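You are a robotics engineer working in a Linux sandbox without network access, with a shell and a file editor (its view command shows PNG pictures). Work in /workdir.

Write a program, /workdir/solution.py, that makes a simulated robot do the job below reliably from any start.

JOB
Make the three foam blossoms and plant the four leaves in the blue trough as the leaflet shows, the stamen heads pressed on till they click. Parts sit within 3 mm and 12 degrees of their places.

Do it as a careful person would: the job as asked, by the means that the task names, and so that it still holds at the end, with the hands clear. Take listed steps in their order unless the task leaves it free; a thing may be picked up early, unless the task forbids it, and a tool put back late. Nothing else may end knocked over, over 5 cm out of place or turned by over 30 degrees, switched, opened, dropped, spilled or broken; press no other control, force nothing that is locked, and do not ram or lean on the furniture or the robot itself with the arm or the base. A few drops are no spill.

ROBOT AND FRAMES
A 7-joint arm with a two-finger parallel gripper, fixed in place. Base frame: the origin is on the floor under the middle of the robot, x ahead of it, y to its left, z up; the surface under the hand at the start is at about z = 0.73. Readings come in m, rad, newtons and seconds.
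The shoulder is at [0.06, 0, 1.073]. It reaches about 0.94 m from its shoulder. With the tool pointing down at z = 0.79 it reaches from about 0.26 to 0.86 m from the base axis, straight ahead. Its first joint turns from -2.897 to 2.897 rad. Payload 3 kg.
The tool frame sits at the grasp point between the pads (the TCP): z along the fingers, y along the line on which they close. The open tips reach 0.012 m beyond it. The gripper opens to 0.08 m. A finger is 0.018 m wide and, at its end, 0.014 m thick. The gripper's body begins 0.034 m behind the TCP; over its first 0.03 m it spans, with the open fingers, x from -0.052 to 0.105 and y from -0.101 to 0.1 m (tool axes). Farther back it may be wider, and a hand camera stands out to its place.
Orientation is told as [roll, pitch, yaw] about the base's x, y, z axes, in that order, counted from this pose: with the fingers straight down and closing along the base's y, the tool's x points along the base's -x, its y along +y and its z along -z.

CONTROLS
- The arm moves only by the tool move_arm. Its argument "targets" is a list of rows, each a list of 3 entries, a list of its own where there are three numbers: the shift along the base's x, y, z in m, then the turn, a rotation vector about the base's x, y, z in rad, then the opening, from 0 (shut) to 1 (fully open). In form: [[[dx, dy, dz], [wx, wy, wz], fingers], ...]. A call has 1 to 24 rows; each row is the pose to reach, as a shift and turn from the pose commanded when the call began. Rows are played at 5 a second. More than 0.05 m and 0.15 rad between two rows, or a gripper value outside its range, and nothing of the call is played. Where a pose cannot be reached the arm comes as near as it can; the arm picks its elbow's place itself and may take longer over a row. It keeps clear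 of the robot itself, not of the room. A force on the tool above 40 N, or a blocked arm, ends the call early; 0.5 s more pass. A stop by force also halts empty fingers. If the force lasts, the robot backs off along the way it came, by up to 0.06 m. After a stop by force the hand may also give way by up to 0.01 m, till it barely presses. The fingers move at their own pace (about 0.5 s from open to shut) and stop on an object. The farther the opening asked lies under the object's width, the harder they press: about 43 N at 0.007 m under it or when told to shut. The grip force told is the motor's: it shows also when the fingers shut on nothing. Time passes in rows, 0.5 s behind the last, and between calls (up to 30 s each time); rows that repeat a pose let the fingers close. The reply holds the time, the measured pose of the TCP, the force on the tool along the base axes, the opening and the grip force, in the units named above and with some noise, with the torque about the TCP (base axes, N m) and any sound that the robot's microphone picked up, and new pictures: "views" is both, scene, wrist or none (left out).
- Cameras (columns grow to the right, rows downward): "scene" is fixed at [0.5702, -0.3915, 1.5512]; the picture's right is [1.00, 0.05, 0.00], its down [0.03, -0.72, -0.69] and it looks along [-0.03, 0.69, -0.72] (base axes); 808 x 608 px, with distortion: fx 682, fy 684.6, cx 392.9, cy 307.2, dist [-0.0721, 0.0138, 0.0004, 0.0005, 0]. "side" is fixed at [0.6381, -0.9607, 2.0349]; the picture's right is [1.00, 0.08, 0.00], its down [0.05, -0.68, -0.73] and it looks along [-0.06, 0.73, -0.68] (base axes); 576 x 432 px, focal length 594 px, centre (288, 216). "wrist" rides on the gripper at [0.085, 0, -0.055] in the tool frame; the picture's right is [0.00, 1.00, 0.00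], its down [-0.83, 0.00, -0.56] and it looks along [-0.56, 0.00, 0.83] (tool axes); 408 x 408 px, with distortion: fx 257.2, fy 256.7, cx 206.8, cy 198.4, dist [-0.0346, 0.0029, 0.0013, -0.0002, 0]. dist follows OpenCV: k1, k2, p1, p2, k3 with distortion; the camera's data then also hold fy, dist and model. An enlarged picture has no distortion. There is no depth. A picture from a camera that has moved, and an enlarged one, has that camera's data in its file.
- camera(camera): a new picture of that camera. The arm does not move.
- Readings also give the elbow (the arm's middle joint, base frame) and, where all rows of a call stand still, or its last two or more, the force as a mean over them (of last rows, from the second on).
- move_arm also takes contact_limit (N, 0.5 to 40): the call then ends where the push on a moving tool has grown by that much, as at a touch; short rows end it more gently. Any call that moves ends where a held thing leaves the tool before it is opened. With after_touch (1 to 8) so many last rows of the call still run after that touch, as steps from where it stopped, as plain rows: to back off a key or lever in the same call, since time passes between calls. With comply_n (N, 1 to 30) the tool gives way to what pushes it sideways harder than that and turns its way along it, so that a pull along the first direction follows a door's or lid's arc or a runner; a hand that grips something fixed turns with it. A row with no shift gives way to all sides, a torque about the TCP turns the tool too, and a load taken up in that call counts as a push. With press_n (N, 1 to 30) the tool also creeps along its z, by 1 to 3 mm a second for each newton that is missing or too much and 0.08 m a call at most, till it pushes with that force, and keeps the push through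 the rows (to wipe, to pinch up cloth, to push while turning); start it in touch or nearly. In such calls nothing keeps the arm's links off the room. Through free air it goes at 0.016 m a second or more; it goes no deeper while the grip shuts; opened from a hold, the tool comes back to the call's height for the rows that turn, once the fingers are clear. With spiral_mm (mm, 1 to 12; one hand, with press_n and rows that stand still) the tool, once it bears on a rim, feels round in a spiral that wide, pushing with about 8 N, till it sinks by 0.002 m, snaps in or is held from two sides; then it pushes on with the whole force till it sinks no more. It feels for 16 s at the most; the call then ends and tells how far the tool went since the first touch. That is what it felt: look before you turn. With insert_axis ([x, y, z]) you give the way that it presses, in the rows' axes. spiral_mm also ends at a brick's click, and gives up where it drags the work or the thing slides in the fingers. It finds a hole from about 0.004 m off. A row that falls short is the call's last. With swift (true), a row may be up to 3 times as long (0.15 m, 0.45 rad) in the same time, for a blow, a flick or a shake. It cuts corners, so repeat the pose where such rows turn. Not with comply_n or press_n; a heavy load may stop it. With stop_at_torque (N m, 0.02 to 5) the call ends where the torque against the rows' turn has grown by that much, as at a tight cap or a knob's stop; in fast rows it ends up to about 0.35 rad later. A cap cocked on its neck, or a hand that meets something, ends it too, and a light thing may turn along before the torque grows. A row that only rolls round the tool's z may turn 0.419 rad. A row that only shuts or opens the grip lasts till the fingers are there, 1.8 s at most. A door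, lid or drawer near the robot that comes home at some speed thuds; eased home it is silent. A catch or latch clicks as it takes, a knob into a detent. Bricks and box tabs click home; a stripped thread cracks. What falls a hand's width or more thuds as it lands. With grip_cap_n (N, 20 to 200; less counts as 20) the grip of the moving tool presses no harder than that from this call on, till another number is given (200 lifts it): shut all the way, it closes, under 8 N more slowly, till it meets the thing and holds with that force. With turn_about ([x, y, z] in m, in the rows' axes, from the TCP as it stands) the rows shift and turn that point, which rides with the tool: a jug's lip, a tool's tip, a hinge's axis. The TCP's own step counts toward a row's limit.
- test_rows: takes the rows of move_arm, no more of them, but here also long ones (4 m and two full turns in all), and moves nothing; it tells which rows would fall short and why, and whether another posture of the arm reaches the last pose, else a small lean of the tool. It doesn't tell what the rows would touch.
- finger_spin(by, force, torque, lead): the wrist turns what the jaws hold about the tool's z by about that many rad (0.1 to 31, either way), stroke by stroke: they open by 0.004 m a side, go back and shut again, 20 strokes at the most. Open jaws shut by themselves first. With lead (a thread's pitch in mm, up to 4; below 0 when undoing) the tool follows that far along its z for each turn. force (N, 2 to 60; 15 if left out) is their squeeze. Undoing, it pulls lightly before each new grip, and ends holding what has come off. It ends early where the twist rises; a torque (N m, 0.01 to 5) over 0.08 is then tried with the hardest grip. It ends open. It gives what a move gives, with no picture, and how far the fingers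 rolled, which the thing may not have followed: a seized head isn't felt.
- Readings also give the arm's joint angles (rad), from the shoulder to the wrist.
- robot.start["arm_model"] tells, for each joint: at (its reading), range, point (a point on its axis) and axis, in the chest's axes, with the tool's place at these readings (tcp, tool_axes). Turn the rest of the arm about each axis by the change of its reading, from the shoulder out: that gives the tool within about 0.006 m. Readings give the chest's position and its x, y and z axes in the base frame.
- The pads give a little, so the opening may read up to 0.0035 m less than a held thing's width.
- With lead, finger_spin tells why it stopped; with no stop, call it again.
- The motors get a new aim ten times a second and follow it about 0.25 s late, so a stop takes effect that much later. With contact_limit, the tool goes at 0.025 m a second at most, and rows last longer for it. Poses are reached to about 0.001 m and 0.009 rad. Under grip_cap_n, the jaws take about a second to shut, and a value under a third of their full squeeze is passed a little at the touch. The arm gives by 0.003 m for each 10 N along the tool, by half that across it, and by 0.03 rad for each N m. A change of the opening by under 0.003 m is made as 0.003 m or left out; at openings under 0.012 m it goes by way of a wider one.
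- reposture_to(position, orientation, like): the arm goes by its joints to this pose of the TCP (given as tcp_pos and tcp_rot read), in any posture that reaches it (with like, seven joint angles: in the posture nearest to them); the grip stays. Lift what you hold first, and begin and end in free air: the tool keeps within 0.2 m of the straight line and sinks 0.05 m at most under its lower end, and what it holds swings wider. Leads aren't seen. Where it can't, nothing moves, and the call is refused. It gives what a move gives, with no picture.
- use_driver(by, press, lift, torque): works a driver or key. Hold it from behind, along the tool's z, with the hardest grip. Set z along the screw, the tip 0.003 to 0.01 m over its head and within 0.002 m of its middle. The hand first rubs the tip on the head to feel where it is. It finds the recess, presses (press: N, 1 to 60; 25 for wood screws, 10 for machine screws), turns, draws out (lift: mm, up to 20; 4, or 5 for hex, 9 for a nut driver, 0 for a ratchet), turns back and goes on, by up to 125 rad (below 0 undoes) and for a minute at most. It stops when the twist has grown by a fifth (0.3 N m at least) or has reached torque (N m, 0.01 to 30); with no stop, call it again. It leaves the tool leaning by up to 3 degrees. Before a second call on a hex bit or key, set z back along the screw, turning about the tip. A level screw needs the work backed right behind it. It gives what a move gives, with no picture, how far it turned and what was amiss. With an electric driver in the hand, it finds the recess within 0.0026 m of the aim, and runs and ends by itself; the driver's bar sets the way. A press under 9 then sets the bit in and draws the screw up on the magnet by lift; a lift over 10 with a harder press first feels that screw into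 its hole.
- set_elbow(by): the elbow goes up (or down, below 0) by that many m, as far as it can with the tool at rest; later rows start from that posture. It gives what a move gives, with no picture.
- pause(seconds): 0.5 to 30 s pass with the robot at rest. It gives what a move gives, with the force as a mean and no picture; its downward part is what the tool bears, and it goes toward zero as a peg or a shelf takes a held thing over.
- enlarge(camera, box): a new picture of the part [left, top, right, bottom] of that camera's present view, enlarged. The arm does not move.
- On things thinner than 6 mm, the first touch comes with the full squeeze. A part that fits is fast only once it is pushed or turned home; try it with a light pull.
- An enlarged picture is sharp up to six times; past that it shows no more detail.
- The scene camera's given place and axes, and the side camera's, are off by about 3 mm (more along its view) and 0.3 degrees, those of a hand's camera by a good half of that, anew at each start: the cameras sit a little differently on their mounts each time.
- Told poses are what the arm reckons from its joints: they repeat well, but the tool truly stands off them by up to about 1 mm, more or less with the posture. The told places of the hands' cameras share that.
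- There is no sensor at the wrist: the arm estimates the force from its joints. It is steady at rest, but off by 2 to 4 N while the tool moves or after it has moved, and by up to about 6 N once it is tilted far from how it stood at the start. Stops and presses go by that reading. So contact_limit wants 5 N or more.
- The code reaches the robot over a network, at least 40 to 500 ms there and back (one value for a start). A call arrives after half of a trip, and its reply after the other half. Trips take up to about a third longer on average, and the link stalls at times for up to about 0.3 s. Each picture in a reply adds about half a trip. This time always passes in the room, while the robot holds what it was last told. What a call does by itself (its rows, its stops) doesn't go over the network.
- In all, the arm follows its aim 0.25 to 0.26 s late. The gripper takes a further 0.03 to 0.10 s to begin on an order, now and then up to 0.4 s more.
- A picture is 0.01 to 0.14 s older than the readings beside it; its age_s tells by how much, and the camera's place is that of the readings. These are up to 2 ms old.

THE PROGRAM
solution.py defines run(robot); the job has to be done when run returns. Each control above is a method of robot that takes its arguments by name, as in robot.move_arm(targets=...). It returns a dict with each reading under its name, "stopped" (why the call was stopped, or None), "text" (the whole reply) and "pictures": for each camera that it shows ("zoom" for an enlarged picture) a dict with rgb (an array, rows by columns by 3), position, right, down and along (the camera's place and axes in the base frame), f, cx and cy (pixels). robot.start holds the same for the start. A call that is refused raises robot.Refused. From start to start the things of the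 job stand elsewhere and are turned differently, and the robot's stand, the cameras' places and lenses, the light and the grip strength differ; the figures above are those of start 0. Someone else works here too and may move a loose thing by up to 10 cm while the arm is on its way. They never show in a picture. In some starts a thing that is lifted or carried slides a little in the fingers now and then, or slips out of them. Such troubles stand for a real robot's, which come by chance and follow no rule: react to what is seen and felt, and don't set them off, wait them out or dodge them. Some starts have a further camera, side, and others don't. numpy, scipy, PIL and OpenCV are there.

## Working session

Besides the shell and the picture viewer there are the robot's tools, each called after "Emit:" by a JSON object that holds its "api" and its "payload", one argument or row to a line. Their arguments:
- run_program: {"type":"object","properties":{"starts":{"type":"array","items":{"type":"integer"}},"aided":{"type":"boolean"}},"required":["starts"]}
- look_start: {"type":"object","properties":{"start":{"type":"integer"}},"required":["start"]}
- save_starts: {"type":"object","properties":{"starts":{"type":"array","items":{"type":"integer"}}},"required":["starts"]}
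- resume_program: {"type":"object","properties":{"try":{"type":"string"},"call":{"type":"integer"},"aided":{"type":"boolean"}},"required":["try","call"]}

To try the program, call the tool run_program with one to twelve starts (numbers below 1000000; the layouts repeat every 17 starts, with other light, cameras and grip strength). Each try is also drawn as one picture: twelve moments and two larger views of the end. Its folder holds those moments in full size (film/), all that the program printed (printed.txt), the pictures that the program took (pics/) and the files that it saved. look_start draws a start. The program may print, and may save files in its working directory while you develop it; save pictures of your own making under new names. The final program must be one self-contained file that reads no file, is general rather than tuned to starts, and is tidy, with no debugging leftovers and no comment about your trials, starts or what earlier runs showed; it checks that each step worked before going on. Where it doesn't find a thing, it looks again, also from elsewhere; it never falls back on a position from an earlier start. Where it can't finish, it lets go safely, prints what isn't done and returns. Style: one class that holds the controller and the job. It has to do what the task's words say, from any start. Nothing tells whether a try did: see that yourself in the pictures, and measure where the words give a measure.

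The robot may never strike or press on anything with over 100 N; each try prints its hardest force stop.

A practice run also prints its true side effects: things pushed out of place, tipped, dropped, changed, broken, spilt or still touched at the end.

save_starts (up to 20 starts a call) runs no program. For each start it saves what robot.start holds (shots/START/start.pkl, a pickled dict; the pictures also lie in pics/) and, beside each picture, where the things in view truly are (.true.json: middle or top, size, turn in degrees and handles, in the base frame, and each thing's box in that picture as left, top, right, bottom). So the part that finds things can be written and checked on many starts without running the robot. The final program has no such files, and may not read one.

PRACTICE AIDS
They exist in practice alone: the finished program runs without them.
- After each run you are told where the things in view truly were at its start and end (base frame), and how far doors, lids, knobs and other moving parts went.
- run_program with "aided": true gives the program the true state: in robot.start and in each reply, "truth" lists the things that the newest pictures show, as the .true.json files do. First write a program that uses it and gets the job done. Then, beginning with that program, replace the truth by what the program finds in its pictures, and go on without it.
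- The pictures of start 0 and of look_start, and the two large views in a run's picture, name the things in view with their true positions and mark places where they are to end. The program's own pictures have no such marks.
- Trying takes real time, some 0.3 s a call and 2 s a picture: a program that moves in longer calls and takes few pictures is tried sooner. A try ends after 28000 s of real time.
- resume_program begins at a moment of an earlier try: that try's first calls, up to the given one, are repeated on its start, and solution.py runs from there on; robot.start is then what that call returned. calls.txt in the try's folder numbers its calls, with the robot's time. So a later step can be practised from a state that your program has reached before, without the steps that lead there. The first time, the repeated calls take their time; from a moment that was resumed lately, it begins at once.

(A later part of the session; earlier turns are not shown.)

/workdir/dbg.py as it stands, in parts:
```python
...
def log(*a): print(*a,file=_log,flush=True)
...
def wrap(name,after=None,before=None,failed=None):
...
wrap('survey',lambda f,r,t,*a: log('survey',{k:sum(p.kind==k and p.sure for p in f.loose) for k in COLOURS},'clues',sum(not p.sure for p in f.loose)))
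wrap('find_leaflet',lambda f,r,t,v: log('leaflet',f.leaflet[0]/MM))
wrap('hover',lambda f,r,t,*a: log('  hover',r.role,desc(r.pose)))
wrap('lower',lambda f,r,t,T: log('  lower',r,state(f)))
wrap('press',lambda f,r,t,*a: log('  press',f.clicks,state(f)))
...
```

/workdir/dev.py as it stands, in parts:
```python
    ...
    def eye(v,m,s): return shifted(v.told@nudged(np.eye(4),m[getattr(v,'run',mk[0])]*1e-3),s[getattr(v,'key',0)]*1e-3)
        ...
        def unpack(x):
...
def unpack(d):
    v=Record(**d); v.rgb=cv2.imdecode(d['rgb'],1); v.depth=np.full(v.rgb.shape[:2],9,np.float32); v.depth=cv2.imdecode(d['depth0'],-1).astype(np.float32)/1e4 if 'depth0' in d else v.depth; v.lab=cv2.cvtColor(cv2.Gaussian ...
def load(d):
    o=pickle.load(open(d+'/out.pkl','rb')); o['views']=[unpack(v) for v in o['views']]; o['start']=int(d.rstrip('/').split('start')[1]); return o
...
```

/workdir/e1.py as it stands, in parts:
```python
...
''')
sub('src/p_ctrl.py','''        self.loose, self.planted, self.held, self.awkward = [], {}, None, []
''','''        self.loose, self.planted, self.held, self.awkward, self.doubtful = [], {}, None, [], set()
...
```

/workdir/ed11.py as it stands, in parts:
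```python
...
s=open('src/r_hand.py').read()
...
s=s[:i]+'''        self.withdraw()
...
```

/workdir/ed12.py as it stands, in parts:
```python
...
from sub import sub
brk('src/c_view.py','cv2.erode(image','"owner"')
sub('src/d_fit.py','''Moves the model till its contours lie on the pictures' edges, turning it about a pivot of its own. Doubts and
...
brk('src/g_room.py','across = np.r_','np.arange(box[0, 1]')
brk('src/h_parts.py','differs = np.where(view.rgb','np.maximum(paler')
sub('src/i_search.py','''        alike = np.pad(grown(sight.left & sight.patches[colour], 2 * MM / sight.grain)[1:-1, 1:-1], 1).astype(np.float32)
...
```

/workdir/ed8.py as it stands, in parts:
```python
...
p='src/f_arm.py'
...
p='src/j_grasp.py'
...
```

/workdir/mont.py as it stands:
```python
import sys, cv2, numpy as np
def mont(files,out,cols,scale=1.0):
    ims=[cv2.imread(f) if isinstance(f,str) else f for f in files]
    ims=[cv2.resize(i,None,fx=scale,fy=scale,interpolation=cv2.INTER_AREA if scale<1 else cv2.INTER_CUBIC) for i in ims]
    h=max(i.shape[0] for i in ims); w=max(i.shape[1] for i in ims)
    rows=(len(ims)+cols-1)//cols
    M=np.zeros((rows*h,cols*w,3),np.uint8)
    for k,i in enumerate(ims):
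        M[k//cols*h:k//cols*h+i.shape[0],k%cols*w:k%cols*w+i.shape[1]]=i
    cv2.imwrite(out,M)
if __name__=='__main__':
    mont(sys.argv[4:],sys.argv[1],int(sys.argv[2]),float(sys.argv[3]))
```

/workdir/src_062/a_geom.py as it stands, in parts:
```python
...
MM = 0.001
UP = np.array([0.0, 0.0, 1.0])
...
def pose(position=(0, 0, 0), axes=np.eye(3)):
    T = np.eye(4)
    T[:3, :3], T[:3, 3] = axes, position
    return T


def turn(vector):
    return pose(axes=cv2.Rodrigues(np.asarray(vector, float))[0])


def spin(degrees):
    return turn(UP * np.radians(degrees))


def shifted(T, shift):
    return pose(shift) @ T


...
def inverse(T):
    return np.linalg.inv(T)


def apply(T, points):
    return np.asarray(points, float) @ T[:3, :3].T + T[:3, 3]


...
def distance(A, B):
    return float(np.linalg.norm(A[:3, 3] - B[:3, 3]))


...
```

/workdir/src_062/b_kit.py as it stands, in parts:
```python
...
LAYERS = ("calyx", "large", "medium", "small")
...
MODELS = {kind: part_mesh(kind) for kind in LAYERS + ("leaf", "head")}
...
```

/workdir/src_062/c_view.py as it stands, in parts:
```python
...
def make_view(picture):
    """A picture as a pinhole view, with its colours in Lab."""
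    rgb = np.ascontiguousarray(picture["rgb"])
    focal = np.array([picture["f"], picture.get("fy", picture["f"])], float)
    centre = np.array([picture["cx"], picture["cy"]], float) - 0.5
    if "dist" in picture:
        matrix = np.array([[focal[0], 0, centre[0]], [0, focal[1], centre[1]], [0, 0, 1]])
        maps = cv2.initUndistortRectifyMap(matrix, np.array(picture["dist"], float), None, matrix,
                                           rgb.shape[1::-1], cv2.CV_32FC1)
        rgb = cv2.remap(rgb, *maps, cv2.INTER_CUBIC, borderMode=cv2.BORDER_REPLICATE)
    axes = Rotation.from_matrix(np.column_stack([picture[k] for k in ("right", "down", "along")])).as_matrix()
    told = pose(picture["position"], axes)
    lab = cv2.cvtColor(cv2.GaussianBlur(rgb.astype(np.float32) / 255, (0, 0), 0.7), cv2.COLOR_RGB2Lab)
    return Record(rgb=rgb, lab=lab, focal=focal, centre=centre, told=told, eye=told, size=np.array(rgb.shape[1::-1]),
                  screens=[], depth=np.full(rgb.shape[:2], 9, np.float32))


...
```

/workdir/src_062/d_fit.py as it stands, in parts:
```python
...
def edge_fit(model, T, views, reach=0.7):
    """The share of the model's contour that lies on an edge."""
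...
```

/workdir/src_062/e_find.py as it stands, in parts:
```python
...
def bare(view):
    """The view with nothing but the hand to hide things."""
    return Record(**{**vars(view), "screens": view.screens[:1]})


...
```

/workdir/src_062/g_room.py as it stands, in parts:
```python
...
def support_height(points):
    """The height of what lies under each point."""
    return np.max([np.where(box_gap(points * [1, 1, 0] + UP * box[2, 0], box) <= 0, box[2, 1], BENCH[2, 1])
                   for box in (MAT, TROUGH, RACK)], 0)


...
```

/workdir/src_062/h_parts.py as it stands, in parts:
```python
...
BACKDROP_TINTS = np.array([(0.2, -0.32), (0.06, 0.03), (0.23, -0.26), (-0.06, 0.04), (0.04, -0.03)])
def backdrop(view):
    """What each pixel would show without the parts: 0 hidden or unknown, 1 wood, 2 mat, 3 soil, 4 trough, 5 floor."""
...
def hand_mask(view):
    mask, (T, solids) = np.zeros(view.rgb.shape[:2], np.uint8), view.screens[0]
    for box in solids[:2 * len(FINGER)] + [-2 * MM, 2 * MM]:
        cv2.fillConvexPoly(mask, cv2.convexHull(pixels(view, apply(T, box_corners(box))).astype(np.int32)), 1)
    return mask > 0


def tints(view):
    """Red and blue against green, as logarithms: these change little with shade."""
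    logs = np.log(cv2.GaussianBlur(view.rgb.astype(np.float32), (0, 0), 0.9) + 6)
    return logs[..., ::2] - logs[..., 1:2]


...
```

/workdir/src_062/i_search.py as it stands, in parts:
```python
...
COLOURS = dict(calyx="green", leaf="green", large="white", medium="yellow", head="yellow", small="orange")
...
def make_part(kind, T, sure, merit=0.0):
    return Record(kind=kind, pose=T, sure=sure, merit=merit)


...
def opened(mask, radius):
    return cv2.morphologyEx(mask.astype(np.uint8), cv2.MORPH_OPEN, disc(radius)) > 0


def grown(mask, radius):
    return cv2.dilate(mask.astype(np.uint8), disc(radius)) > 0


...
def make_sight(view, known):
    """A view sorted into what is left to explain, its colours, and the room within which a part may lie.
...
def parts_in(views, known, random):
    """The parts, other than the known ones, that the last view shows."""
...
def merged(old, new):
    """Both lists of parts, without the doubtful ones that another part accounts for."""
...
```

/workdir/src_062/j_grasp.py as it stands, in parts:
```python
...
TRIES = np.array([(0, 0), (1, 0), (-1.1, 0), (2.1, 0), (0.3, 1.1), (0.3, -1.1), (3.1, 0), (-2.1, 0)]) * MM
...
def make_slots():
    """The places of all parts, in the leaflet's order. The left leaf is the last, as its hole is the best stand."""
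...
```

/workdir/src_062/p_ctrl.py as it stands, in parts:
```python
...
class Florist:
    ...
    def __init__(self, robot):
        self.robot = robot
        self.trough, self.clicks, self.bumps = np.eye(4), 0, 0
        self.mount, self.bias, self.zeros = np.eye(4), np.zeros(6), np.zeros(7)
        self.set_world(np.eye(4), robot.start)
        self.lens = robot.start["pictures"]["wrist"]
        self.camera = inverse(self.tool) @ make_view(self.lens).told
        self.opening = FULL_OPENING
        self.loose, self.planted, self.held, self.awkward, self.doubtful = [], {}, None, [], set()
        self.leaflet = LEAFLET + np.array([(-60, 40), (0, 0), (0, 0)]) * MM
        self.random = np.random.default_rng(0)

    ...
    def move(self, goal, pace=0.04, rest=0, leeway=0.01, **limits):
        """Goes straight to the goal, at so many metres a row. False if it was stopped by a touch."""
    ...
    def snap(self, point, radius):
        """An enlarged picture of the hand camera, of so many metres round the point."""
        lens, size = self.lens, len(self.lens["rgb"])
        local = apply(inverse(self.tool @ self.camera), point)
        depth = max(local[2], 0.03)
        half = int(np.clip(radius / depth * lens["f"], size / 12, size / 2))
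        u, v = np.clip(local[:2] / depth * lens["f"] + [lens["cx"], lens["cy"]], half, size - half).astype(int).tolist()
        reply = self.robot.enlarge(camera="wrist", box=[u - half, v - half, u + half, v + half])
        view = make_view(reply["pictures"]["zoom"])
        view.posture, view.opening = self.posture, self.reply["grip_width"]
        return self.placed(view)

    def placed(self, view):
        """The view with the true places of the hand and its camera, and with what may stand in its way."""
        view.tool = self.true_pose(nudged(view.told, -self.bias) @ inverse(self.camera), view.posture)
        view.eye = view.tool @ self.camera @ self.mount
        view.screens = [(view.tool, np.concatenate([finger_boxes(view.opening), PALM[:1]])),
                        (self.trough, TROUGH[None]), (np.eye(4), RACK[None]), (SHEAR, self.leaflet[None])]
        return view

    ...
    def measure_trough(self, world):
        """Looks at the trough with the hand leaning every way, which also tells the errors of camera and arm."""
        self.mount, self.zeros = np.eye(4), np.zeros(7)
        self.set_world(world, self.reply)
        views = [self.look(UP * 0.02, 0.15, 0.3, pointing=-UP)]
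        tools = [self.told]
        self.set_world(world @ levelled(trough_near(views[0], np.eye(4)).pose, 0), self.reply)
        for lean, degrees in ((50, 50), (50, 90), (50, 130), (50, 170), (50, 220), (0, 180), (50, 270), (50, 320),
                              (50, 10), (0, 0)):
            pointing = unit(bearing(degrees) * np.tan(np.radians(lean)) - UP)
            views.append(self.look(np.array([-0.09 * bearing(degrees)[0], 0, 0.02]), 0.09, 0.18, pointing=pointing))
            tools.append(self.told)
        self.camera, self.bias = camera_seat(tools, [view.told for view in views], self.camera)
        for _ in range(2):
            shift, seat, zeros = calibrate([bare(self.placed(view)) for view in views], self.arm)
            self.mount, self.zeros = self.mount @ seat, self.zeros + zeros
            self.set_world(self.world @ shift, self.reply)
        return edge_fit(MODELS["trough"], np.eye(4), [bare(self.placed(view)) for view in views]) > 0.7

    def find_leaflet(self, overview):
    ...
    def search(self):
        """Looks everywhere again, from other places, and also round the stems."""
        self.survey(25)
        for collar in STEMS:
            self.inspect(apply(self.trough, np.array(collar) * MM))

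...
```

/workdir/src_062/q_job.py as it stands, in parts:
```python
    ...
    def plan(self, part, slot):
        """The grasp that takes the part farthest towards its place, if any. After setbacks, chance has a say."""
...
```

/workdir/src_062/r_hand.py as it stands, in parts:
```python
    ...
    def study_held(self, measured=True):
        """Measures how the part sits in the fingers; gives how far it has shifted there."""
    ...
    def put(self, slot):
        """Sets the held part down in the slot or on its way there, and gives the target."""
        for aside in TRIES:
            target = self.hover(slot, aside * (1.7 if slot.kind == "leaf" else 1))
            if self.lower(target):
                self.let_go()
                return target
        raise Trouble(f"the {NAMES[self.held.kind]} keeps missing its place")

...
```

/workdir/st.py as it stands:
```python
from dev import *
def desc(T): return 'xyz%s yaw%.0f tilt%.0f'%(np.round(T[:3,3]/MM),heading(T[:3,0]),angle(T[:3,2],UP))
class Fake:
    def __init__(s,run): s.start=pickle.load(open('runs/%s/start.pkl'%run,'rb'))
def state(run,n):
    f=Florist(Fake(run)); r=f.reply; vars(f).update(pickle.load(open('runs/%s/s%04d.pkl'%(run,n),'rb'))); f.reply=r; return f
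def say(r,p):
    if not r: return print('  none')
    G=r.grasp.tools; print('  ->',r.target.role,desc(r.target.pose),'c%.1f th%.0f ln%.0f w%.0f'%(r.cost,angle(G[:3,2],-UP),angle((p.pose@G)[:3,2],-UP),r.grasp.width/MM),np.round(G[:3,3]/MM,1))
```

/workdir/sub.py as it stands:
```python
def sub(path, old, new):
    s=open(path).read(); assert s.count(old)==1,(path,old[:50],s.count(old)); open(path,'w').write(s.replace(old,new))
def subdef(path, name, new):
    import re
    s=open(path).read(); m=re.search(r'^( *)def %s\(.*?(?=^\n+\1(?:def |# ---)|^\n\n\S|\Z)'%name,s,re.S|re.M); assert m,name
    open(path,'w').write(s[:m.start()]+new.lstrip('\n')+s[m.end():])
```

```bash
cd /workdir && cat > e3.py <<'P'
import re,glob,numpy as np
P=lambda s,k:np.array(re.search(k+r'\[([^\]]*)\]',s)[1].split(),float)
g=lambda s,k:float(re.search(k+r'([\d.]+)',s)[1])
ok2=[]
for fn in sorted(glob.glob('runs/0[3-6]*_start*/log.txt')):
    run=fn.split('/')[1]
    if int(run[:3])<37: continue
    L=open(fn).read().split('\n'); kind=None
    for i,l in enumerate(L):
        if l.startswith('=='): kind=l.split()[1]
        if l.startswith('  hover home') and kind in('calyx','large','medium','small'):
            goal=P(l,'xyz'); j=i+1; H=[]
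            while j<len(L) and not L[j].startswith('  lower') and not L[j].startswith('=='):
                if L[j].startswith('  held'): H.append(L[j])
                j+=1
            if not H or j>=len(L): continue
            res=L[j].split()[1] if L[j].startswith('  lower') else 'X'
            outs=[]
            for x in L[j+1:j+14]:
                if x.startswith('==') or x.startswith(' review'): break
                if 'SITS' in x or 'sits badly' in x: outs.append(x)
            mouth=70.3+18*(abs(goal[0])<40)
            D=lambda h,dep:'m%.1f off%.1f dz%.1f t%.0f f%.2f'%(g(h,'moved'),np.hypot(*(P(h,'xyz')-goal)[:2]),P(h,'xyz')[2]-(mouth-dep),g(h,'tilt'),g(h,'fit'))
            bad=res=='True' and (not outs or 'SITS' not in outs[-1])
            if bad: print('BAD',run,kind,D(H[0],4.5),'|',D(H[1],8.5) if len(H)>1 else '',re.sub(r'xyz.*tilt\S*|sq.*|!! sits badly','',outs[0]) if outs else L[j+1][:50])
            if run>'062' and res=='False' and len(H)==3: print('ref',run[4:],kind,D(H[0],4.5),'|',D(H[1],8.5))
            if run>'062' and res=='True' and len(H)==2 and not bad: h=H[1]; ok2.append((np.hypot(*(P(h,'xyz')-goal)[:2]),P(h,'xyz')[2]-(mouth-8.5),g(h,'tilt')))
print(len(ok2),np.percentile(ok2,[0,50,90,100],axis=0).round(1).tolist())
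P
python3 e3.py
```

```text
BAD 037_start22 small m2.8 off1.8 dz0.8 t5 f0.78 |     d0.5 a0.2/14.2  fit0.93 n6 
BAD 037_start23 calyx m2.9 off0.6 dz0.6 t7 f0.82 |     d0.9 a0.7/11.6  fit0.96 n6 
BAD 039_start28 large m2.0 off0.6 dz2.4 t4 f0.78 |     d5.4 a3.5/0.3  fit0.24 n6 
BAD 039_start28 large m1.8 off1.5 dz0.4 t5 f0.82 |     d3.6 a5.3/1.4  fit0.20 n6 
BAD 039_start42 calyx m1.1 off0.3 dz0.8 t3 f0.86 |     d0.8 a0.4/29.2  fit0.96 n6 
BAD 043_start64 large m1.1 off0.6 dz0.3 t2 f0.82 |     d8.6 a1.4/1.1  fit0.32 n6 
BAD 044_start68 small m2.4 off1.3 dz0.1 t5 f0.73 |     d5.5 a5.9/3.6  fit0.81 n6 
BAD 044_start69 small m2.0 off1.4 dz0.3 t6 f0.74 |     d0.5 a0.3/9.3  fit0.93 n6 
BAD 044_start69 small m2.4 off1.5 dz0.0 t4 f0.79 |     d0.7 a0.4/14.9  fit0.89 n6 
BAD 044_start82 calyx m2.6 off1.7 dz0.8 t6 f0.96 |     d0.3 a0.4/15.9  fit0.93 n6 
BAD 044_start84 calyx m0.4 off0.7 dz0.2 t1 f0.83 |     d0.7 a0.3/13.6  fit0.96 n6 
BAD 048_start82 calyx m0.5 off0.3 dz0.2 t1 f0.96 |    wiped fit0.90 n3 sq0.00 d037 #860 t1137 tcp[-0.8
BAD 052_start87 calyx m2.4 off0.4 dz1.3 t6 f0.90 |     d0.2 a1.3/9.7  fit0.94 n6 
BAD 052_start87 large m1.8 off1.4 dz0.3 t4 f0.84 |     d0.4 a0.2/7.4  fit0.82 n6 
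BAD 052_start91 calyx m2.0 off0.8 dz0.6 t5 f0.85 |     d0.4 a0.7/20.0  fit0.94 n6 
BAD 055_start100 large m2.7 off1.1 dz1.1 t7 f0.82 |     d0.6 a0.4/15.4  fit0.82 n6 
BAD 055_start102 calyx m2.7 off0.4 dz0.2 t5 f0.67 |     d0.2 a0.5/9.7  fit0.90 n6 
BAD 055_start102 large m2.9 off1.4 dz1.1 t6 f0.83 |     d6.9 a5.9/1.3  fit0.23 n6 
BAD 061_start105 large m2.1 off0.6 dz1.6 t4 f0.83 |     d3.6 a4.5/0.8  fit0.18 n6 
BAD 061_start109 calyx m0.5 off0.1 dz-0.8 t1 f0.82 |    CLINGS 1 d082 #665 t833 tcp[-96.7  22.2  81.3] l
BAD 061_start112 medium m2.8 off0.6 dz3.1 t4 f0.90 |     d5.0 a4.0/1.3  fit0.22 n6 
BAD 061_start113 calyx m2.1 off0.6 dz0.8 t5 f0.73 |     d1.5 a0.1/8.4  fit0.94 n6 
BAD 061_start114 small m0.3 off0.3 dz-0.1 t0 f0.79 |     d2.9 a0.5/0.4  fit0.39 n6 
BAD 061_start114 small m0.7 off0.5 dz-0.1 t1 f0.81 |     d1.8 a1.0/6.7  fit0.91 n6 
BAD 061_start116 calyx m1.5 off0.7 dz0.5 t4 f0.69 |     d0.4 a0.2/8.9  fit0.89 n6 
ref start117 large m2.5 off1.1 dz0.6 t6 f0.83 | m2.2 off2.4 dz-0.8 t11 f0.84
ref start117 large m2.0 off1.3 dz1.1 t4 f0.81 | m3.7 off2.5 dz2.4 t7 f0.79
ref start118 large m2.6 off1.7 dz0.7 t6 f0.82 | m4.8 off2.9 dz2.5 t18 f0.78
ref start118 medium m2.4 off1.7 dz-0.3 t6 f0.81 | m2.8 off2.3 dz-0.3 t11 f0.80
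ref start119 large m2.9 off1.9 dz0.7 t7 f0.80 | m3.7 off3.0 dz1.5 t15 f0.83
ref start120 small m2.4 off0.2 dz2.4 t3 f0.80 | m3.6 off2.1 dz1.7 t10 f0.78
ref start121 large m2.1 off1.3 dz-0.5 t6 f0.86 | m2.6 off1.6 dz0.5 t11 f0.81
ref start122 medium m2.8 off1.5 dz0.6 t7 f0.84 | m2.4 off2.4 dz0.3 t13 f0.87
ref start123 calyx m1.9 off1.1 dz0.1 t5 f0.78 | m2.6 off0.6 dz1.8 t10 f0.81
ref start123 calyx m2.8 off1.5 dz0.8 t7 f0.83 | m2.1 off0.9 dz0.4 t7 f0.81
ref start123 calyx m2.8 off0.5 dz0.7 t7 f0.88 | m4.9 off2.3 dz0.9 t17 f0.93
BAD 062_start123 calyx m0.6 off0.4 dz0.3 t2 f0.96 |     d0.3 a0.1/9.4  fit0.93 n6 
ref start123 calyx m1.9 off1.0 dz-0.5 t4 f0.74 | m2.1 off1.0 dz1.5 t9 f0.76
BAD 062_start124 calyx m0.2 off0.3 dz-0.1 t0 f0.84 |    CLINGS -1 d071 #586 t782 tcp[-101.8   17.    82.
ref start124 calyx m1.8 off0.3 dz-0.1 t3 f0.78 | m2.3 off0.5 dz-0.3 t2 f0.75
ref start124 small m2.2 off0.9 dz1.0 t1 f0.72 | m2.6 off0.3 dz1.4 t6 f0.70
ref start124 small m2.4 off1.2 dz0.5 t8 f0.79 | m2.0 off2.3 dz-0.5 t11 f0.77
ref start125 small m1.8 off1.2 dz-0.1 t5 f0.78 | m3.2 off2.5 dz0.6 t11 f0.79
ref start126 calyx m3.0 off0.3 dz-1.4 t8 f0.83 | m2.7 off0.4 dz0.2 t2 f0.80
ref start128 small m2.4 off0.9 dz0.6 t6 f0.80 | m4.2 off2.4 dz1.0 t16 f0.81
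ref start128 small m2.7 off1.6 dz-0.3 t6 f0.72 | m2.9 off3.0 dz-0.5 t11 f0.75
32 [[0.3, -0.4, 2.5], [1.5, 0.5, 7.0], [2.0, 1.3, 9.1], [2.0, 1.9, 9.7]]
```

```bash
cd /workdir && cat dev.py; cat > ed19.py <<'P'
from sub import *
P
cat sub.py; grep -n "def lower" -A22 src/r_hand.py | head -3
```

```text
import glob,pickle,sys,time,json
import os
open('/tmp/all.py','w').write(_src:=''.join(open(_f).read() for _f in sorted(glob.glob('/workdir/src/[a-y]_*.py')))); exec(compile(_src,'/tmp/all.py','exec'))
np.set_printoptions(precision=4,suppress=True,linewidth=170)
from mont import mont
def vfile(path):
    path=path.replace('.png',''); d=json.load(open(path+'.json')); d['rgb']=cv2.imread(path+'.png')[...,::-1]; return make_view(d)
def draw(view,items,scale=1,col=None):
    im=cv2.resize(view.rgb[...,::-1].copy(),None,fx=scale,fy=scale,interpolation=cv2.INTER_CUBIC)
    for k,(m,T) in enumerate(items):
        i,uv,n=contour(view,m,T)
        for u in uv:
            cv2.circle(im,tuple(np.round(((u+.5)*scale-.5)*8).astype(int).tolist()),5,col or [(0,0,255),(255,0,255),(255,128,0)][k%3],-1,cv2.LINE_AA,3)
    return im
def shapefit(build,p0,groups,mount=None,fitmount=False,reaches=(12,8,5,4,3,3),fixed=(),posedof=None,viewshift=0,verbose=True,minstr=2.0,prior=1.0):
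    """groups: list of dict(T,views[,run]); build(p)->(pieces,spacing). mount: dict run->6vec"""
    names=[k for k in p0 if k not in fixed]; p=dict(p0); mount={k:np.array(v,float) for k,v in (mount or {0:np.zeros(6)}).items()}; mk=list(mount)
    posedof=posedof or [0,1,2,3,4,5]; nd=len(posedof)
    keys=sorted({getattr(v,'key',0) for g in groups for v in g['views']}); vs={k:np.zeros(3) for k in keys}
    def eye(v,m,s): return shifted(v.told@nudged(np.eye(4),m[getattr(v,'run',mk[0])]*1e-3),s[getattr(v,'key',0)]*1e-3)
    for reach in reaches:
        pcs,sp=build(p); M=mesh(pcs,sp); obs=[]
        for gi,g in enumerate(groups):
            for v in g['views']:
                v.eye=eye(v,mount,vs); i,uv,n=contour(v,M,g['T'])
                if len(i)<3: continue
                d,s=nearest_edges(v,uv,n,max(2,reach*min(1,v.focal[0]/900))); ok=s>minstr
                obs.append((gi,v,i[ok],n[ok],np.sum(n*uv,1)[ok]+d[ok],np.minimum(1,np.sqrt(s[ok]/10))))
        V0=M.vertices; J=[]
        for k in names:
            q=dict(p); q[k]+=0.01; J.append((np.concatenate([v for v,_ in build(q)[0]])*MM-V0)/0.01)
        J=np.array(J).reshape(len(names),*V0.shape)
        def unpack(x):
            a=len(names); dp=x[:a]; Ts=[]
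            for g in groups:
                s=np.zeros(6); s[posedof]=x[a:a+nd]; a+=nd; Ts.append(nudged(g['T'],s*[1e-3,1e-3,1e-3,1e-2,1e-2,1e-2]))
            m=dict(mount); s=dict(vs)
            if fitmount:
                for k in mk: m[k]=mount[k]+x[a:a+6]; a+=6
            if viewshift:
                for k in keys: s[k]=vs[k]+x[a:a+3]; a+=3
            return dp,Ts,m,s
        def res(x,sep=False):
            dp,Ts,m,s=unpack(x); V=V0+np.tensordot(dp,J,1) if names else V0; P=V[M.ends[:,0]]*(1-M.share)+V[M.ends[:,1]]*M.share
            r=[(np.sum(n*pixels(v,apply(Ts[gi],P[i]),eye(v,m,s)),1)-t)*w for gi,v,i,n,t,w in obs]
            if sep: return r
            r.append(x*0.3*prior)
            if viewshift: r.append(np.concatenate([s[k] for k in keys])/viewshift*1.0)
            return np.concatenate(r)
        nx=len(names)+nd*len(groups)+6*len(mk)*fitmount+3*len(keys)*bool(viewshift)
        x=np.zeros(nx); r=res(x); Jx=np.array([(res(x+1e-3*e)-r)/1e-3 for e in np.eye(nx)]).T; n0=sum(len(o[2]) for o in obs)
        for it in range(15):
            rr=r+Jx@x; w=1/(1+(rr/max(0.5,reach/6))**2); w[n0:]=1
            x=-np.linalg.solve((Jx.T*w)@Jx,(Jx.T*w)@r)
        dp,Ts,m2,s2=unpack(x); rs=res(x,True); mount,vs=m2,s2
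        for k,d in zip(names,dp): p[k]+=d
        for g,T in zip(groups,Ts): g['T']=T
        if verbose: print('reach',reach,'med',round(float(np.median(np.abs(np.concatenate(rs)))),3),len(np.concatenate(rs)))
    for g in groups:
        for v in g['views']: v.eye=eye(v,mount,vs)
    return p,mount,vs,mesh(*build(p))
def pr(p): print({k:round(float(v),2) for k,v in p.items()})
def unpack(d):
    v=Record(**d); v.rgb=cv2.imdecode(d['rgb'],1); v.depth=np.full(v.rgb.shape[:2],9,np.float32); v.depth=cv2.imdecode(d['depth0'],-1).astype(np.float32)/1e4 if 'depth0' in d else v.depth; v.lab=cv2.cvtColor(cv2.GaussianBlur(v.rgb.astype(np.float32) / 255, (0, 0), 0.7), cv2.COLOR_RGB2Lab); return v
def load(d):
    o=pickle.load(open(d+'/out.pkl','rb')); o['views']=[unpack(v) for v in o['views']]; o['start']=int(d.rstrip('/').split('start')[1]); return o
KIND={'calyx':'calyx','large petal layer':'large','medium petal layer':'medium','small petal layer':'small','leaf pick':'leaf'}
def truth(start,world):
    t=json.load(open(f'/workdir/shots/{start%17}/pics/000_scene.true.json'))['things']
    return [Record(kind=KIND[x['name']],centre=apply(inverse(world),x['centre']),yaw=x['yaw']-heading(world[:3,0]),tilt=x['tilt']) for x in t]
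def sub(path, old, new):
    s=open(path).read(); assert s.count(old)==1,(path,old[:50],s.count(old)); open(path,'w').write(s.replace(old,new))
def subdef(path, name, new):
    import re
    s=open(path).read(); m=re.search(r'^( *)def %s\(.*?(?=^\n+\1(?:def |# ---)|^\n\n\S|\Z)'%name,s,re.S|re.M); assert m,name
    open(path,'w').write(s[:m.start()]+new.lstrip('\n')+s[m.end():])
111:    def lower(self, target):
112-        """Lowers the held part to the target. False, and back up, if it missed the pin or the hole:
113-        foam then gives way in the fingers, while a head stops the hand."""
```

```bash
cd /workdir && export OMP_NUM_THREADS=1 OPENBLAS_NUM_THREADS=1 && cat > e4.py <<'P'
from dev import *
out=[]
for d in sorted(glob.glob('runs/0[3-6]*_start*')):
    if int(d[5:8])<43 or not os.path.exists(d+'/d011.pkl') or not open(d+'/log.txt').read().startswith('leaflet'): continue
    W=[];M=[];G=[]
    for k in (1,2,10,11):
        v=unpack(pickle.load(open(d+'/d%03d.pkl'%k,'rb'))[0]); lab=backdrop(v); t=tints(v); ok=~hand_mask(v)
        w=(lab==1)&ok; m=(lab==2)&ok
        W.append(np.r_[np.median(t[w],0),np.median(v.rgb[...,0][w])]); M.append(np.r_[np.median(t[m],0),np.median(v.rgb[...,1][m])])
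    W=np.array(W);M=np.array(M)
    out.append((np.linalg.norm(W[0,:2]-BACKDROP_TINTS[0]),d[5:],W[0,:2].round(2),int(W[0,2]),W[3,:2].round(2),M[0,:2].round(2),M[3,:2].round(2),(W[0,:2]-M[0,:2]).round(2)))
out.sort(key=lambda r:-r[0]); print(len(out))
for r in out[:14]+out[14::6]: print('%.2f'%r[0],*r[1:])
P
time python3 e4.py
```

```text
74
0.17 061_start108 [ 0.1  -0.19] 214 [ 0.09 -0.16] [-0.03  0.13] [-0.04  0.14] [ 0.13 -0.32]
0.17 044_start84 [ 0.12 -0.17] 180 [ 0.09 -0.14] [-0.01  0.16] [-0.01  0.14] [ 0.13 -0.33]
0.16 043_start62 [ 0.11 -0.18] 184 [ 0.1  -0.15] [-0.02  0.15] [-0.02  0.15] [ 0.13 -0.33]
0.15 044_start80 [ 0.09 -0.21] 152 [ 0.11 -0.18] [-0.05  0.14] [-0.03  0.11] [ 0.14 -0.35]
0.14 062_start119 [ 0.09 -0.22] 154 [ 0.08 -0.19] [-0.04  0.11] [-0.04  0.12] [ 0.13 -0.34]
0.14 061_start105 [ 0.12 -0.2 ] 161 [ 0.11 -0.17] [-0.02  0.14] [-0.02  0.14] [ 0.14 -0.34]
0.14 061_start106 [ 0.13 -0.2 ] 201 [ 0.08 -0.16] [-0.01  0.12] [-0.01  0.12] [ 0.13 -0.32]
0.13 061_start110 [ 0.11 -0.22] 156 [ 0.1  -0.17] [-0.03  0.13] [-0.03  0.12] [ 0.14 -0.35]
0.12 052_start90 [ 0.15 -0.22] 170 [ 0.14 -0.16] [0.02 0.12] [0.02 0.11] [ 0.13 -0.34]
0.11 052_start88 [ 0.14 -0.23] 199 [ 0.13 -0.19] [0.01 0.11] [0.01 0.11] [ 0.13 -0.34]
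0.10 062_start121 [ 0.29 -0.35] 195 [ 0.29 -0.32] [ 0.17 -0.01] [ 0.18 -0.01] [ 0.12 -0.35]
0.09 043_start64 [ 0.13 -0.26] 159 [ 0.12 -0.2 ] [-0.    0.09] [0.   0.08] [ 0.13 -0.35]
0.09 055_start95 [ 0.16 -0.24] 163 [ 0.15 -0.18] [0.02 0.11] [0.03 0.12] [ 0.13 -0.35]
0.09 061_start113 [ 0.17 -0.23] 166 [ 0.16 -0.18] [0.04 0.11] [0.05 0.11] [ 0.13 -0.34]
0.09 052_start86 [ 0.19 -0.24] 167 [ 0.16 -0.21] [0.06 0.09] [0.06 0.09] [ 0.13 -0.33]
0.06 061_start116 [ 0.16 -0.27] 175 [ 0.15 -0.21] [0.03 0.07] [0.03 0.06] [ 0.13 -0.34]
0.06 052_start87 [ 0.23 -0.37] 168 [ 0.21 -0.33] [ 0.09 -0.02] [ 0.09 -0.02] [ 0.14 -0.35]
0.05 061_start111 [ 0.23 -0.36] 194 [ 0.21 -0.3 ] [ 0.1  -0.01] [ 0.11 -0.02] [ 0.12 -0.34]
0.04 055_start98 [ 0.16 -0.29] 182 [ 0.16 -0.26] [0.04 0.04] [0.03 0.04] [ 0.13 -0.34]
0.04 052_start91 [ 0.19 -0.28] 185 [ 0.18 -0.25] [0.06 0.05] [0.06 0.05] [ 0.13 -0.33]
0.03 062_start123 [ 0.18 -0.3 ] 183 [ 0.17 -0.27] [0.05 0.03] [0.05 0.03] [ 0.13 -0.33]
0.03 053_start8 [ 0.21 -0.3 ] 176 [ 0.22 -0.28] [0.1  0.05] [0.12 0.  ] [ 0.11 -0.35]
0.02 053_start10 [ 0.22 -0.31] 145 [ 0.21 -0.28] [0.08 0.04] [0.11 0.01] [ 0.14 -0.35]
0.01 062_start120 [ 0.21 -0.33] 170 [ 0.2  -0.29] [0.08 0.02] [0.08 0.01] [ 0.13 -0.35]
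real	0m39.121s
user	0m37.242s
sys	0m1.378s
```

```bash
cd /workdir && export OMP_NUM_THREADS=1 OPENBLAS_NUM_THREADS=1 && grep -n "tints(" src/*.py && cat > ed19.py <<'P'
from sub import *
sub('src/c_view.py','''                  screens=[], depth=np.full(rgb.shape[:2], 9, np.float32))''','''                  screens=[], depth=np.full(rgb.shape[:2], 9, np.float32), cast=0)''')
sub('src/h_parts.py','''    """Red and blue against green, as logarithms: these change little with shade."""
    logs = np.log(cv2.GaussianBlur(view.rgb.astype(np.float32), (0, 0), 0.9) + 6)
    return logs[..., ::2] - logs[..., 1:2]
''','''    """Red and blue against green, as logarithms and less the colour cast: these change little with shade."""
    logs = np.log(cv2.GaussianBlur(view.rgb.astype(np.float32), (0, 0), 0.9) + 6)
    return logs[..., ::2] - logs[..., 1:2] - view.cast


def colour_cast(views):
    """How far camera and light tinge the mat in these views."""
    mat = np.concatenate([tints(view)[(backdrop(view) == 2) & ~hand_mask(view)] + view.cast for view in views])
    return (np.median(mat, 0) - BACKDROP_TINTS[1]).astype(np.float32)
''')
sub('src/p_ctrl.py','''        view.posture, view.opening = self.posture, self.reply["grip_width"]
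''','''        view.posture, view.opening, view.cast = self.posture, self.reply["grip_width"], self.cast
''')
sub('src/p_ctrl.py','''        self.mount, self.bias, self.zeros = np.eye(4), np.zeros(6), np.zeros(7)
''','''        self.mount, self.bias, self.zeros, self.cast = np.eye(4), np.zeros(6), np.zeros(7), 0
''')
sub('src/p_ctrl.py','''        return edge_fit(MODELS["trough"], np.eye(4), [bare(self.placed(view)) for view in views]) > 0.7
''','''        if edge_fit(MODELS["trough"], np.eye(4), [bare(self.placed(view)) for view in views]) <= 0.7:
            return False
        self.cast = colour_cast(views)
        return True
''')
sub('src/p_ctrl.py','''which also tells the errors of camera and arm."""''','''which also tells the errors of camera and arm.
        Whether it was there."""''')
subdef('src/r_hand.py','lower','''
    def lower(self, target, play):
        """Lowers the held part to the target. False, and back up, if it missed the pin or the hole: a head then stops
        the hand, while foam gives way in the fingers. A layer may swivel by the play, as the pin centres it."""
        part, start, width = self.held, self.tool, self.reply["grip_width"]
        goal, above = target.pose @ inverse(part.in_hand), target.way * max(0.0, target.rise - 4.5 * MM)
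        if target.rise > 0:
            self.move(shifted(goal, above), 0.004, 1, contact_limit=7)
            missed = distance(self.tool, shifted(goal, above)) > 2.5 * MM
            if part.kind in LAYERS:
                missed = (missed or self.reply["grip_width"] > width + 0.9 * MM or self.study_held() > play
                          or part.pose[2, 3] > target.pose[2, 3] + above[2] + 2.3 * MM)
            if missed or part.kind == "leaf" and self.study_held() > 3 * MM:
                self.move(start, 0.005, 1)
                self.study_held()
                return False
        self.move(goal, 0.005, 1, contact_limit=7)
        return True
''')
sub('src/r_hand.py','''        for aside in TRIES:
''','''        for count, aside in enumerate(TRIES):
''')
sub('src/r_hand.py','''if self.lower(target):''','''if self.lower(target, min(3.3 + 0.4 * count, 4.5) * MM):''')
sub('dbg.py',"wrap('lower',lambda f,r,t,T: log(","wrap('lower',lambda f,r,t,*a: log(")
sub('dbg.py',"log('leaflet',f.leaflet[0]/MM))","log('leaflet',f.leaflet[0]/MM,'cast',f.cast))")
sub('dev.py',"    v=Record(**d);","    v=Record(**{'cast':0,**d});")
P
python3 ed19.py && grep -n "def bare" -A6 src/*.py | cut -d- -f3- && cat > e5.py <<'P'
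from dev import *
import multiprocessing as mp
cv2.setNumThreads(1)
def one(d):
    d=glob.glob('runs/'+d)[0]
    V=[unpack(pickle.load(open(d+'/d%03d.pkl'%k,'rb'))[0]) for k in range(1,12)]
    cast=colour_cast(V); loose=[]; rnd=np.random.default_rng(0)
    for v in V:
        v.cast=cast
        loose=merged(loose,parts_in([v],[make_part('stems',np.eye(4),True)]+[p for p in loose if p.sure],rnd))
    old=[l for l in open(d+'/log.txt') if l.startswith('survey')][0]
    import re
    return '%s %s new %s %d | old %s'%(d[5:],cast.round(2),[sum(p.kind==k and p.sure for p in loose) for k in COLOURS],sum(not p.sure for p in loose),re.findall(r'\d+',old))
if __name__=='__main__':
    for r in mp.Pool(2).imap(one,sys.argv[1:]): print(r,flush=True)
P
time python3 e5.py 062_start121 061_start108 044_start84 043_start62 044_start80 062_start119 052_start87 061_start111
```

```text
src/h_parts.py:31:def tints(view):
src/h_parts.py:39:    label, tint, green = backdrop(view), tints(view), view.rgb[..., 1].astype(np.float32)
src/i_search.py:47:    red, blue = tints(view).transpose(2, 0, 1)
src/i_search.py:119:    red = tints(view)[..., 0]
src/i_search.py:232:    return cv2.GaussianBlur(fine * (tints(view)[..., 1] < -0.3), (0, 0), 2 * scale)
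src/e_find.py:15:def bare(view):
    """The view with nothing but the hand to hide things."""
    return Record(**{**vars(view), "screens": view.screens[:1]})


def trough_guesses(view, height, count=4):
    """Poses at which the picture shows a bluish, light rim round darker, browner soil; the best first."""
062_start121 [ 0.12 -0.04] new [3, 3, 3, 3, 3, 3] 1 | old ['3', '4', '1', '3', '3', '3', '2']
061_start108 [-0.09  0.1 ] new [3, 4, 3, 3, 3, 3] 1 | old ['3', '4', '64', '3', '3', '3', '3', '3']
044_start84 [-0.07  0.12] new [3, 4, 3, 3, 3, 3] 0 | old ['3', '4', '3', '3', '3', '3', '0']
043_start62 [-0.08  0.12] new [3, 4, 2, 3, 3, 3] 1 | old ['3', '4', '2', '3', '3', '3', '1']
044_start80 [-0.11  0.11] new [3, 4, 2, 3, 3, 3] 2 | old ['3', '4', '64', '2', '3', '3', '3', '3']
062_start119 [-0.1   0.08] new [3, 3, 3, 3, 3, 3] 2 | old ['3', '3', '3', '3', '3', '3', '2']
052_start87 [ 0.03 -0.05] new [3, 3, 3, 3, 3, 3] 1 | old ['3', '3', '3', '3', '3', '3', '1']
061_start111 [ 0.05 -0.05] new [3, 4, 3, 3, 3, 3] 0 | old ['3', '4', '64', '3', '3', '3', '3', '2']
real	1m42.025s
user	3m6.263s
sys	0m4.538s
```

```bash
cd /workdir && export OMP_NUM_THREADS=1 OPENBLAS_NUM_THREADS=1 && cat > e6.py <<'P'
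from dev import *
ims=[]
for d,ks in (('062_start121',(1,97,114)),('043_start62',(1,2)),('044_start80',(1,2)),('062_start126',(1,)),('062_start124',(1,)),('062_start119',(1,)),('061_start108',(1,)),('062_start120',(1,))):
    L=lambda k:unpack(pickle.load(open('runs/'+d+'/d%03d.pkl'%k,'rb'))[0])
    cast=colour_cast([L(k) for k in (3,4,6,7)])
    for k in ks:
        v=L(k); v.cast=cast; s=make_sight(v,[]); im=v.rgb[...,::-1].copy()
        im[s.left&~opened(s.left,1)|s.left&grown(~s.left,1)]=(255,0,255); w=s.patches['white']; im[w&grown(~w,1)]=(255,0,0)
        P=parts_in([v],[],np.random.default_rng(0))
        cv2.putText(im,d[9:]+' '+' '.join(p.kind[0]+('' if p.sure else '?') for p in P),(2,20),0,.7,(255,255,255),2); ims.append(im)
mont(ims,'v/a.png',4,.8)
P
python3 e6.py
```

```text
(no output)
```

View /workdir/v/a.png

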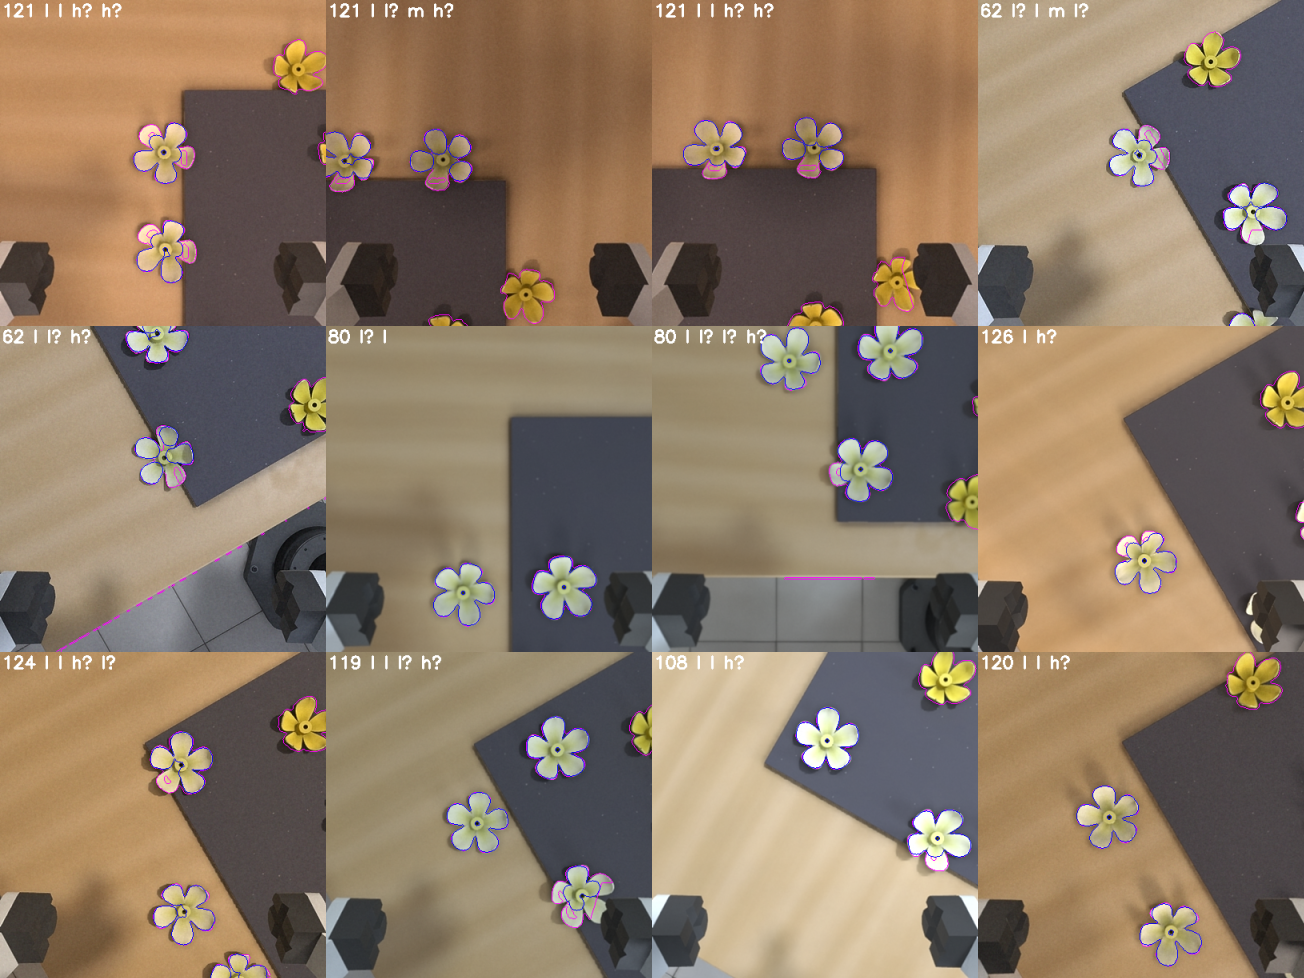

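```bash
cd /workdir && export OMP_NUM_THREADS=1 OPENBLAS_NUM_THREADS=1; cat > q6.py <<'P'
from st import *
f=state('062_start126',906)
p=[q for q in f.loose if q.kind=='calyx'][0]; P0=p.pose.copy(); S=make_slots()
for kind in sys.argv[1].split(','):
    p.kind=kind; slot=[s for s in S if s.kind==kind][2]
    for xy,tilt in (((270,-60),180),((-250,-50),180),((134,25),180),((-250,-50),135),((-250,-50),50)):
        T=pose(np.r_[xy,0]*MM)@spin(20)@turn([0,np.radians(tilt),0]); h=support_height(T[:3,3])
        p.pose=shifted(T,UP*(h-apply(T,MODELS[kind].vertices)[:,2].min()-.0003)); t=time.time(); f.awkward=[]
        r=f.plan(p,slot); print(kind,xy,tilt,'%.1fs'%(time.time()-t),end=''); say(r,p)
P
python3 q6.py calyx,large,medium,small
```

```text
calyx (270, -60) 180 0.8s  -> rest xyz[270.  20. -27.] yaw140 tilt180 c23.4 th171 ln9 w32 [ 1.6  4.3 -2. ]
calyx (-250, -50) 180 0.8s  -> rest xyz[-330. -140.  -27.] yaw-100 tilt180 c23.7 th180 ln0 w33 [-0.6 -0.2 -1.2]
calyx (134, 25) 180 0.7s  -> rest xyz[270. -60. -27.] yaw-160 tilt180 c23.6 th171 ln9 w33 [ 9.9 -0.2 -2. ]
calyx (-250, -50) 135 0.3s  -> rest xyz[-325. -138.  -21.] yaw20 tilt135 c22.9 th168 ln33 w33 [-0.2  0.  -0.3]
calyx (-250, -50) 50 0.3s  -> home xyz[95. 22. 32.] yaw144 tilt0 c3.6 th28 ln25 w33 [-1.7  0.8 17.1]
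large (270, -60) 180 0.3s  -> rest xyz[269.  20. -27.] yaw-160 tilt180 c21.7 th180 ln0 w56 [-0.  0.  0.]
large (-250, -50) 180 0.3s  -> rest xyz[-329. -140.  -27.] yaw-40 tilt180 c21.9 th180 ln0 w56 [-0.  0.  0.]
large (134, 25) 180 0.3s  none
large (-250, -50) 135 0.4s  -> rest xyz[-329. -136.   -9.] yaw80 tilt135 c22.9 th168 ln34 w56 [-1.2 -0.4 -0.3]
large (-250, -50) 50 3.8s  -> rest xyz[-329. -140.  -39.] yaw0 tilt0 c17.9 th29 ln27 w58 [-6.5  4.4 15.5]
medium (270, -60) 180 0.3s  -> rest xyz[270.  20. -25.] yaw-160 tilt180 c21.7 th180 ln0 w47 [-0.  0.  0.]
medium (-250, -50) 180 0.3s  -> rest xyz[-330. -140.  -25.] yaw-40 tilt180 c21.9 th180 ln0 w47 [-0.  0.  0.]
medium (134, 25) 180 0.3s  -> rest xyz[270. -60. -25.] yaw-100 tilt180 c21.8 th180 ln0 w47 [-0. -0.  0.]
medium (-250, -50) 135 0.4s  -> rest xyz[-329. -136.  -11.] yaw80 tilt135 c22.9 th168 ln34 w47 [-1.2 -0.4 -0.3]
medium (-250, -50) 50 5.5s  -> rest xyz[-330. -140.  -39.] yaw0 tilt0 c17.3 th41 ln11 w48 [ 2.5 -0.4 17.5]
small (270, -60) 180 0.3s  -> rest xyz[270.  20. -24.] yaw-160 tilt180 c21.7 th180 ln0 w38 [-0.  0.  0.]
small (-250, -50) 180 0.3s  -> rest xyz[-330. -140.  -24.] yaw-160 tilt180 c21.9 th180 ln0 w38 [-0.  0.  0.]
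small (134, 25) 180 0.4s  -> rest xyz[270. -60. -24.] yaw-100 tilt180 c21.8 th180 ln0 w38 [-0. -0.  0.]
small (-250, -50) 135 0.4s  -> rest xyz[-329. -136.  -14.] yaw80 tilt135 c22.9 th168 ln34 w38 [-1.2 -0.4 -0.3]
small (-250, -50) 50 6.5s  -> rest xyz[-330. -140.  -39.] yaw60 tilt0 c17.5 th50 ln0 w40 [-1.6 -0.2 17.2]
```

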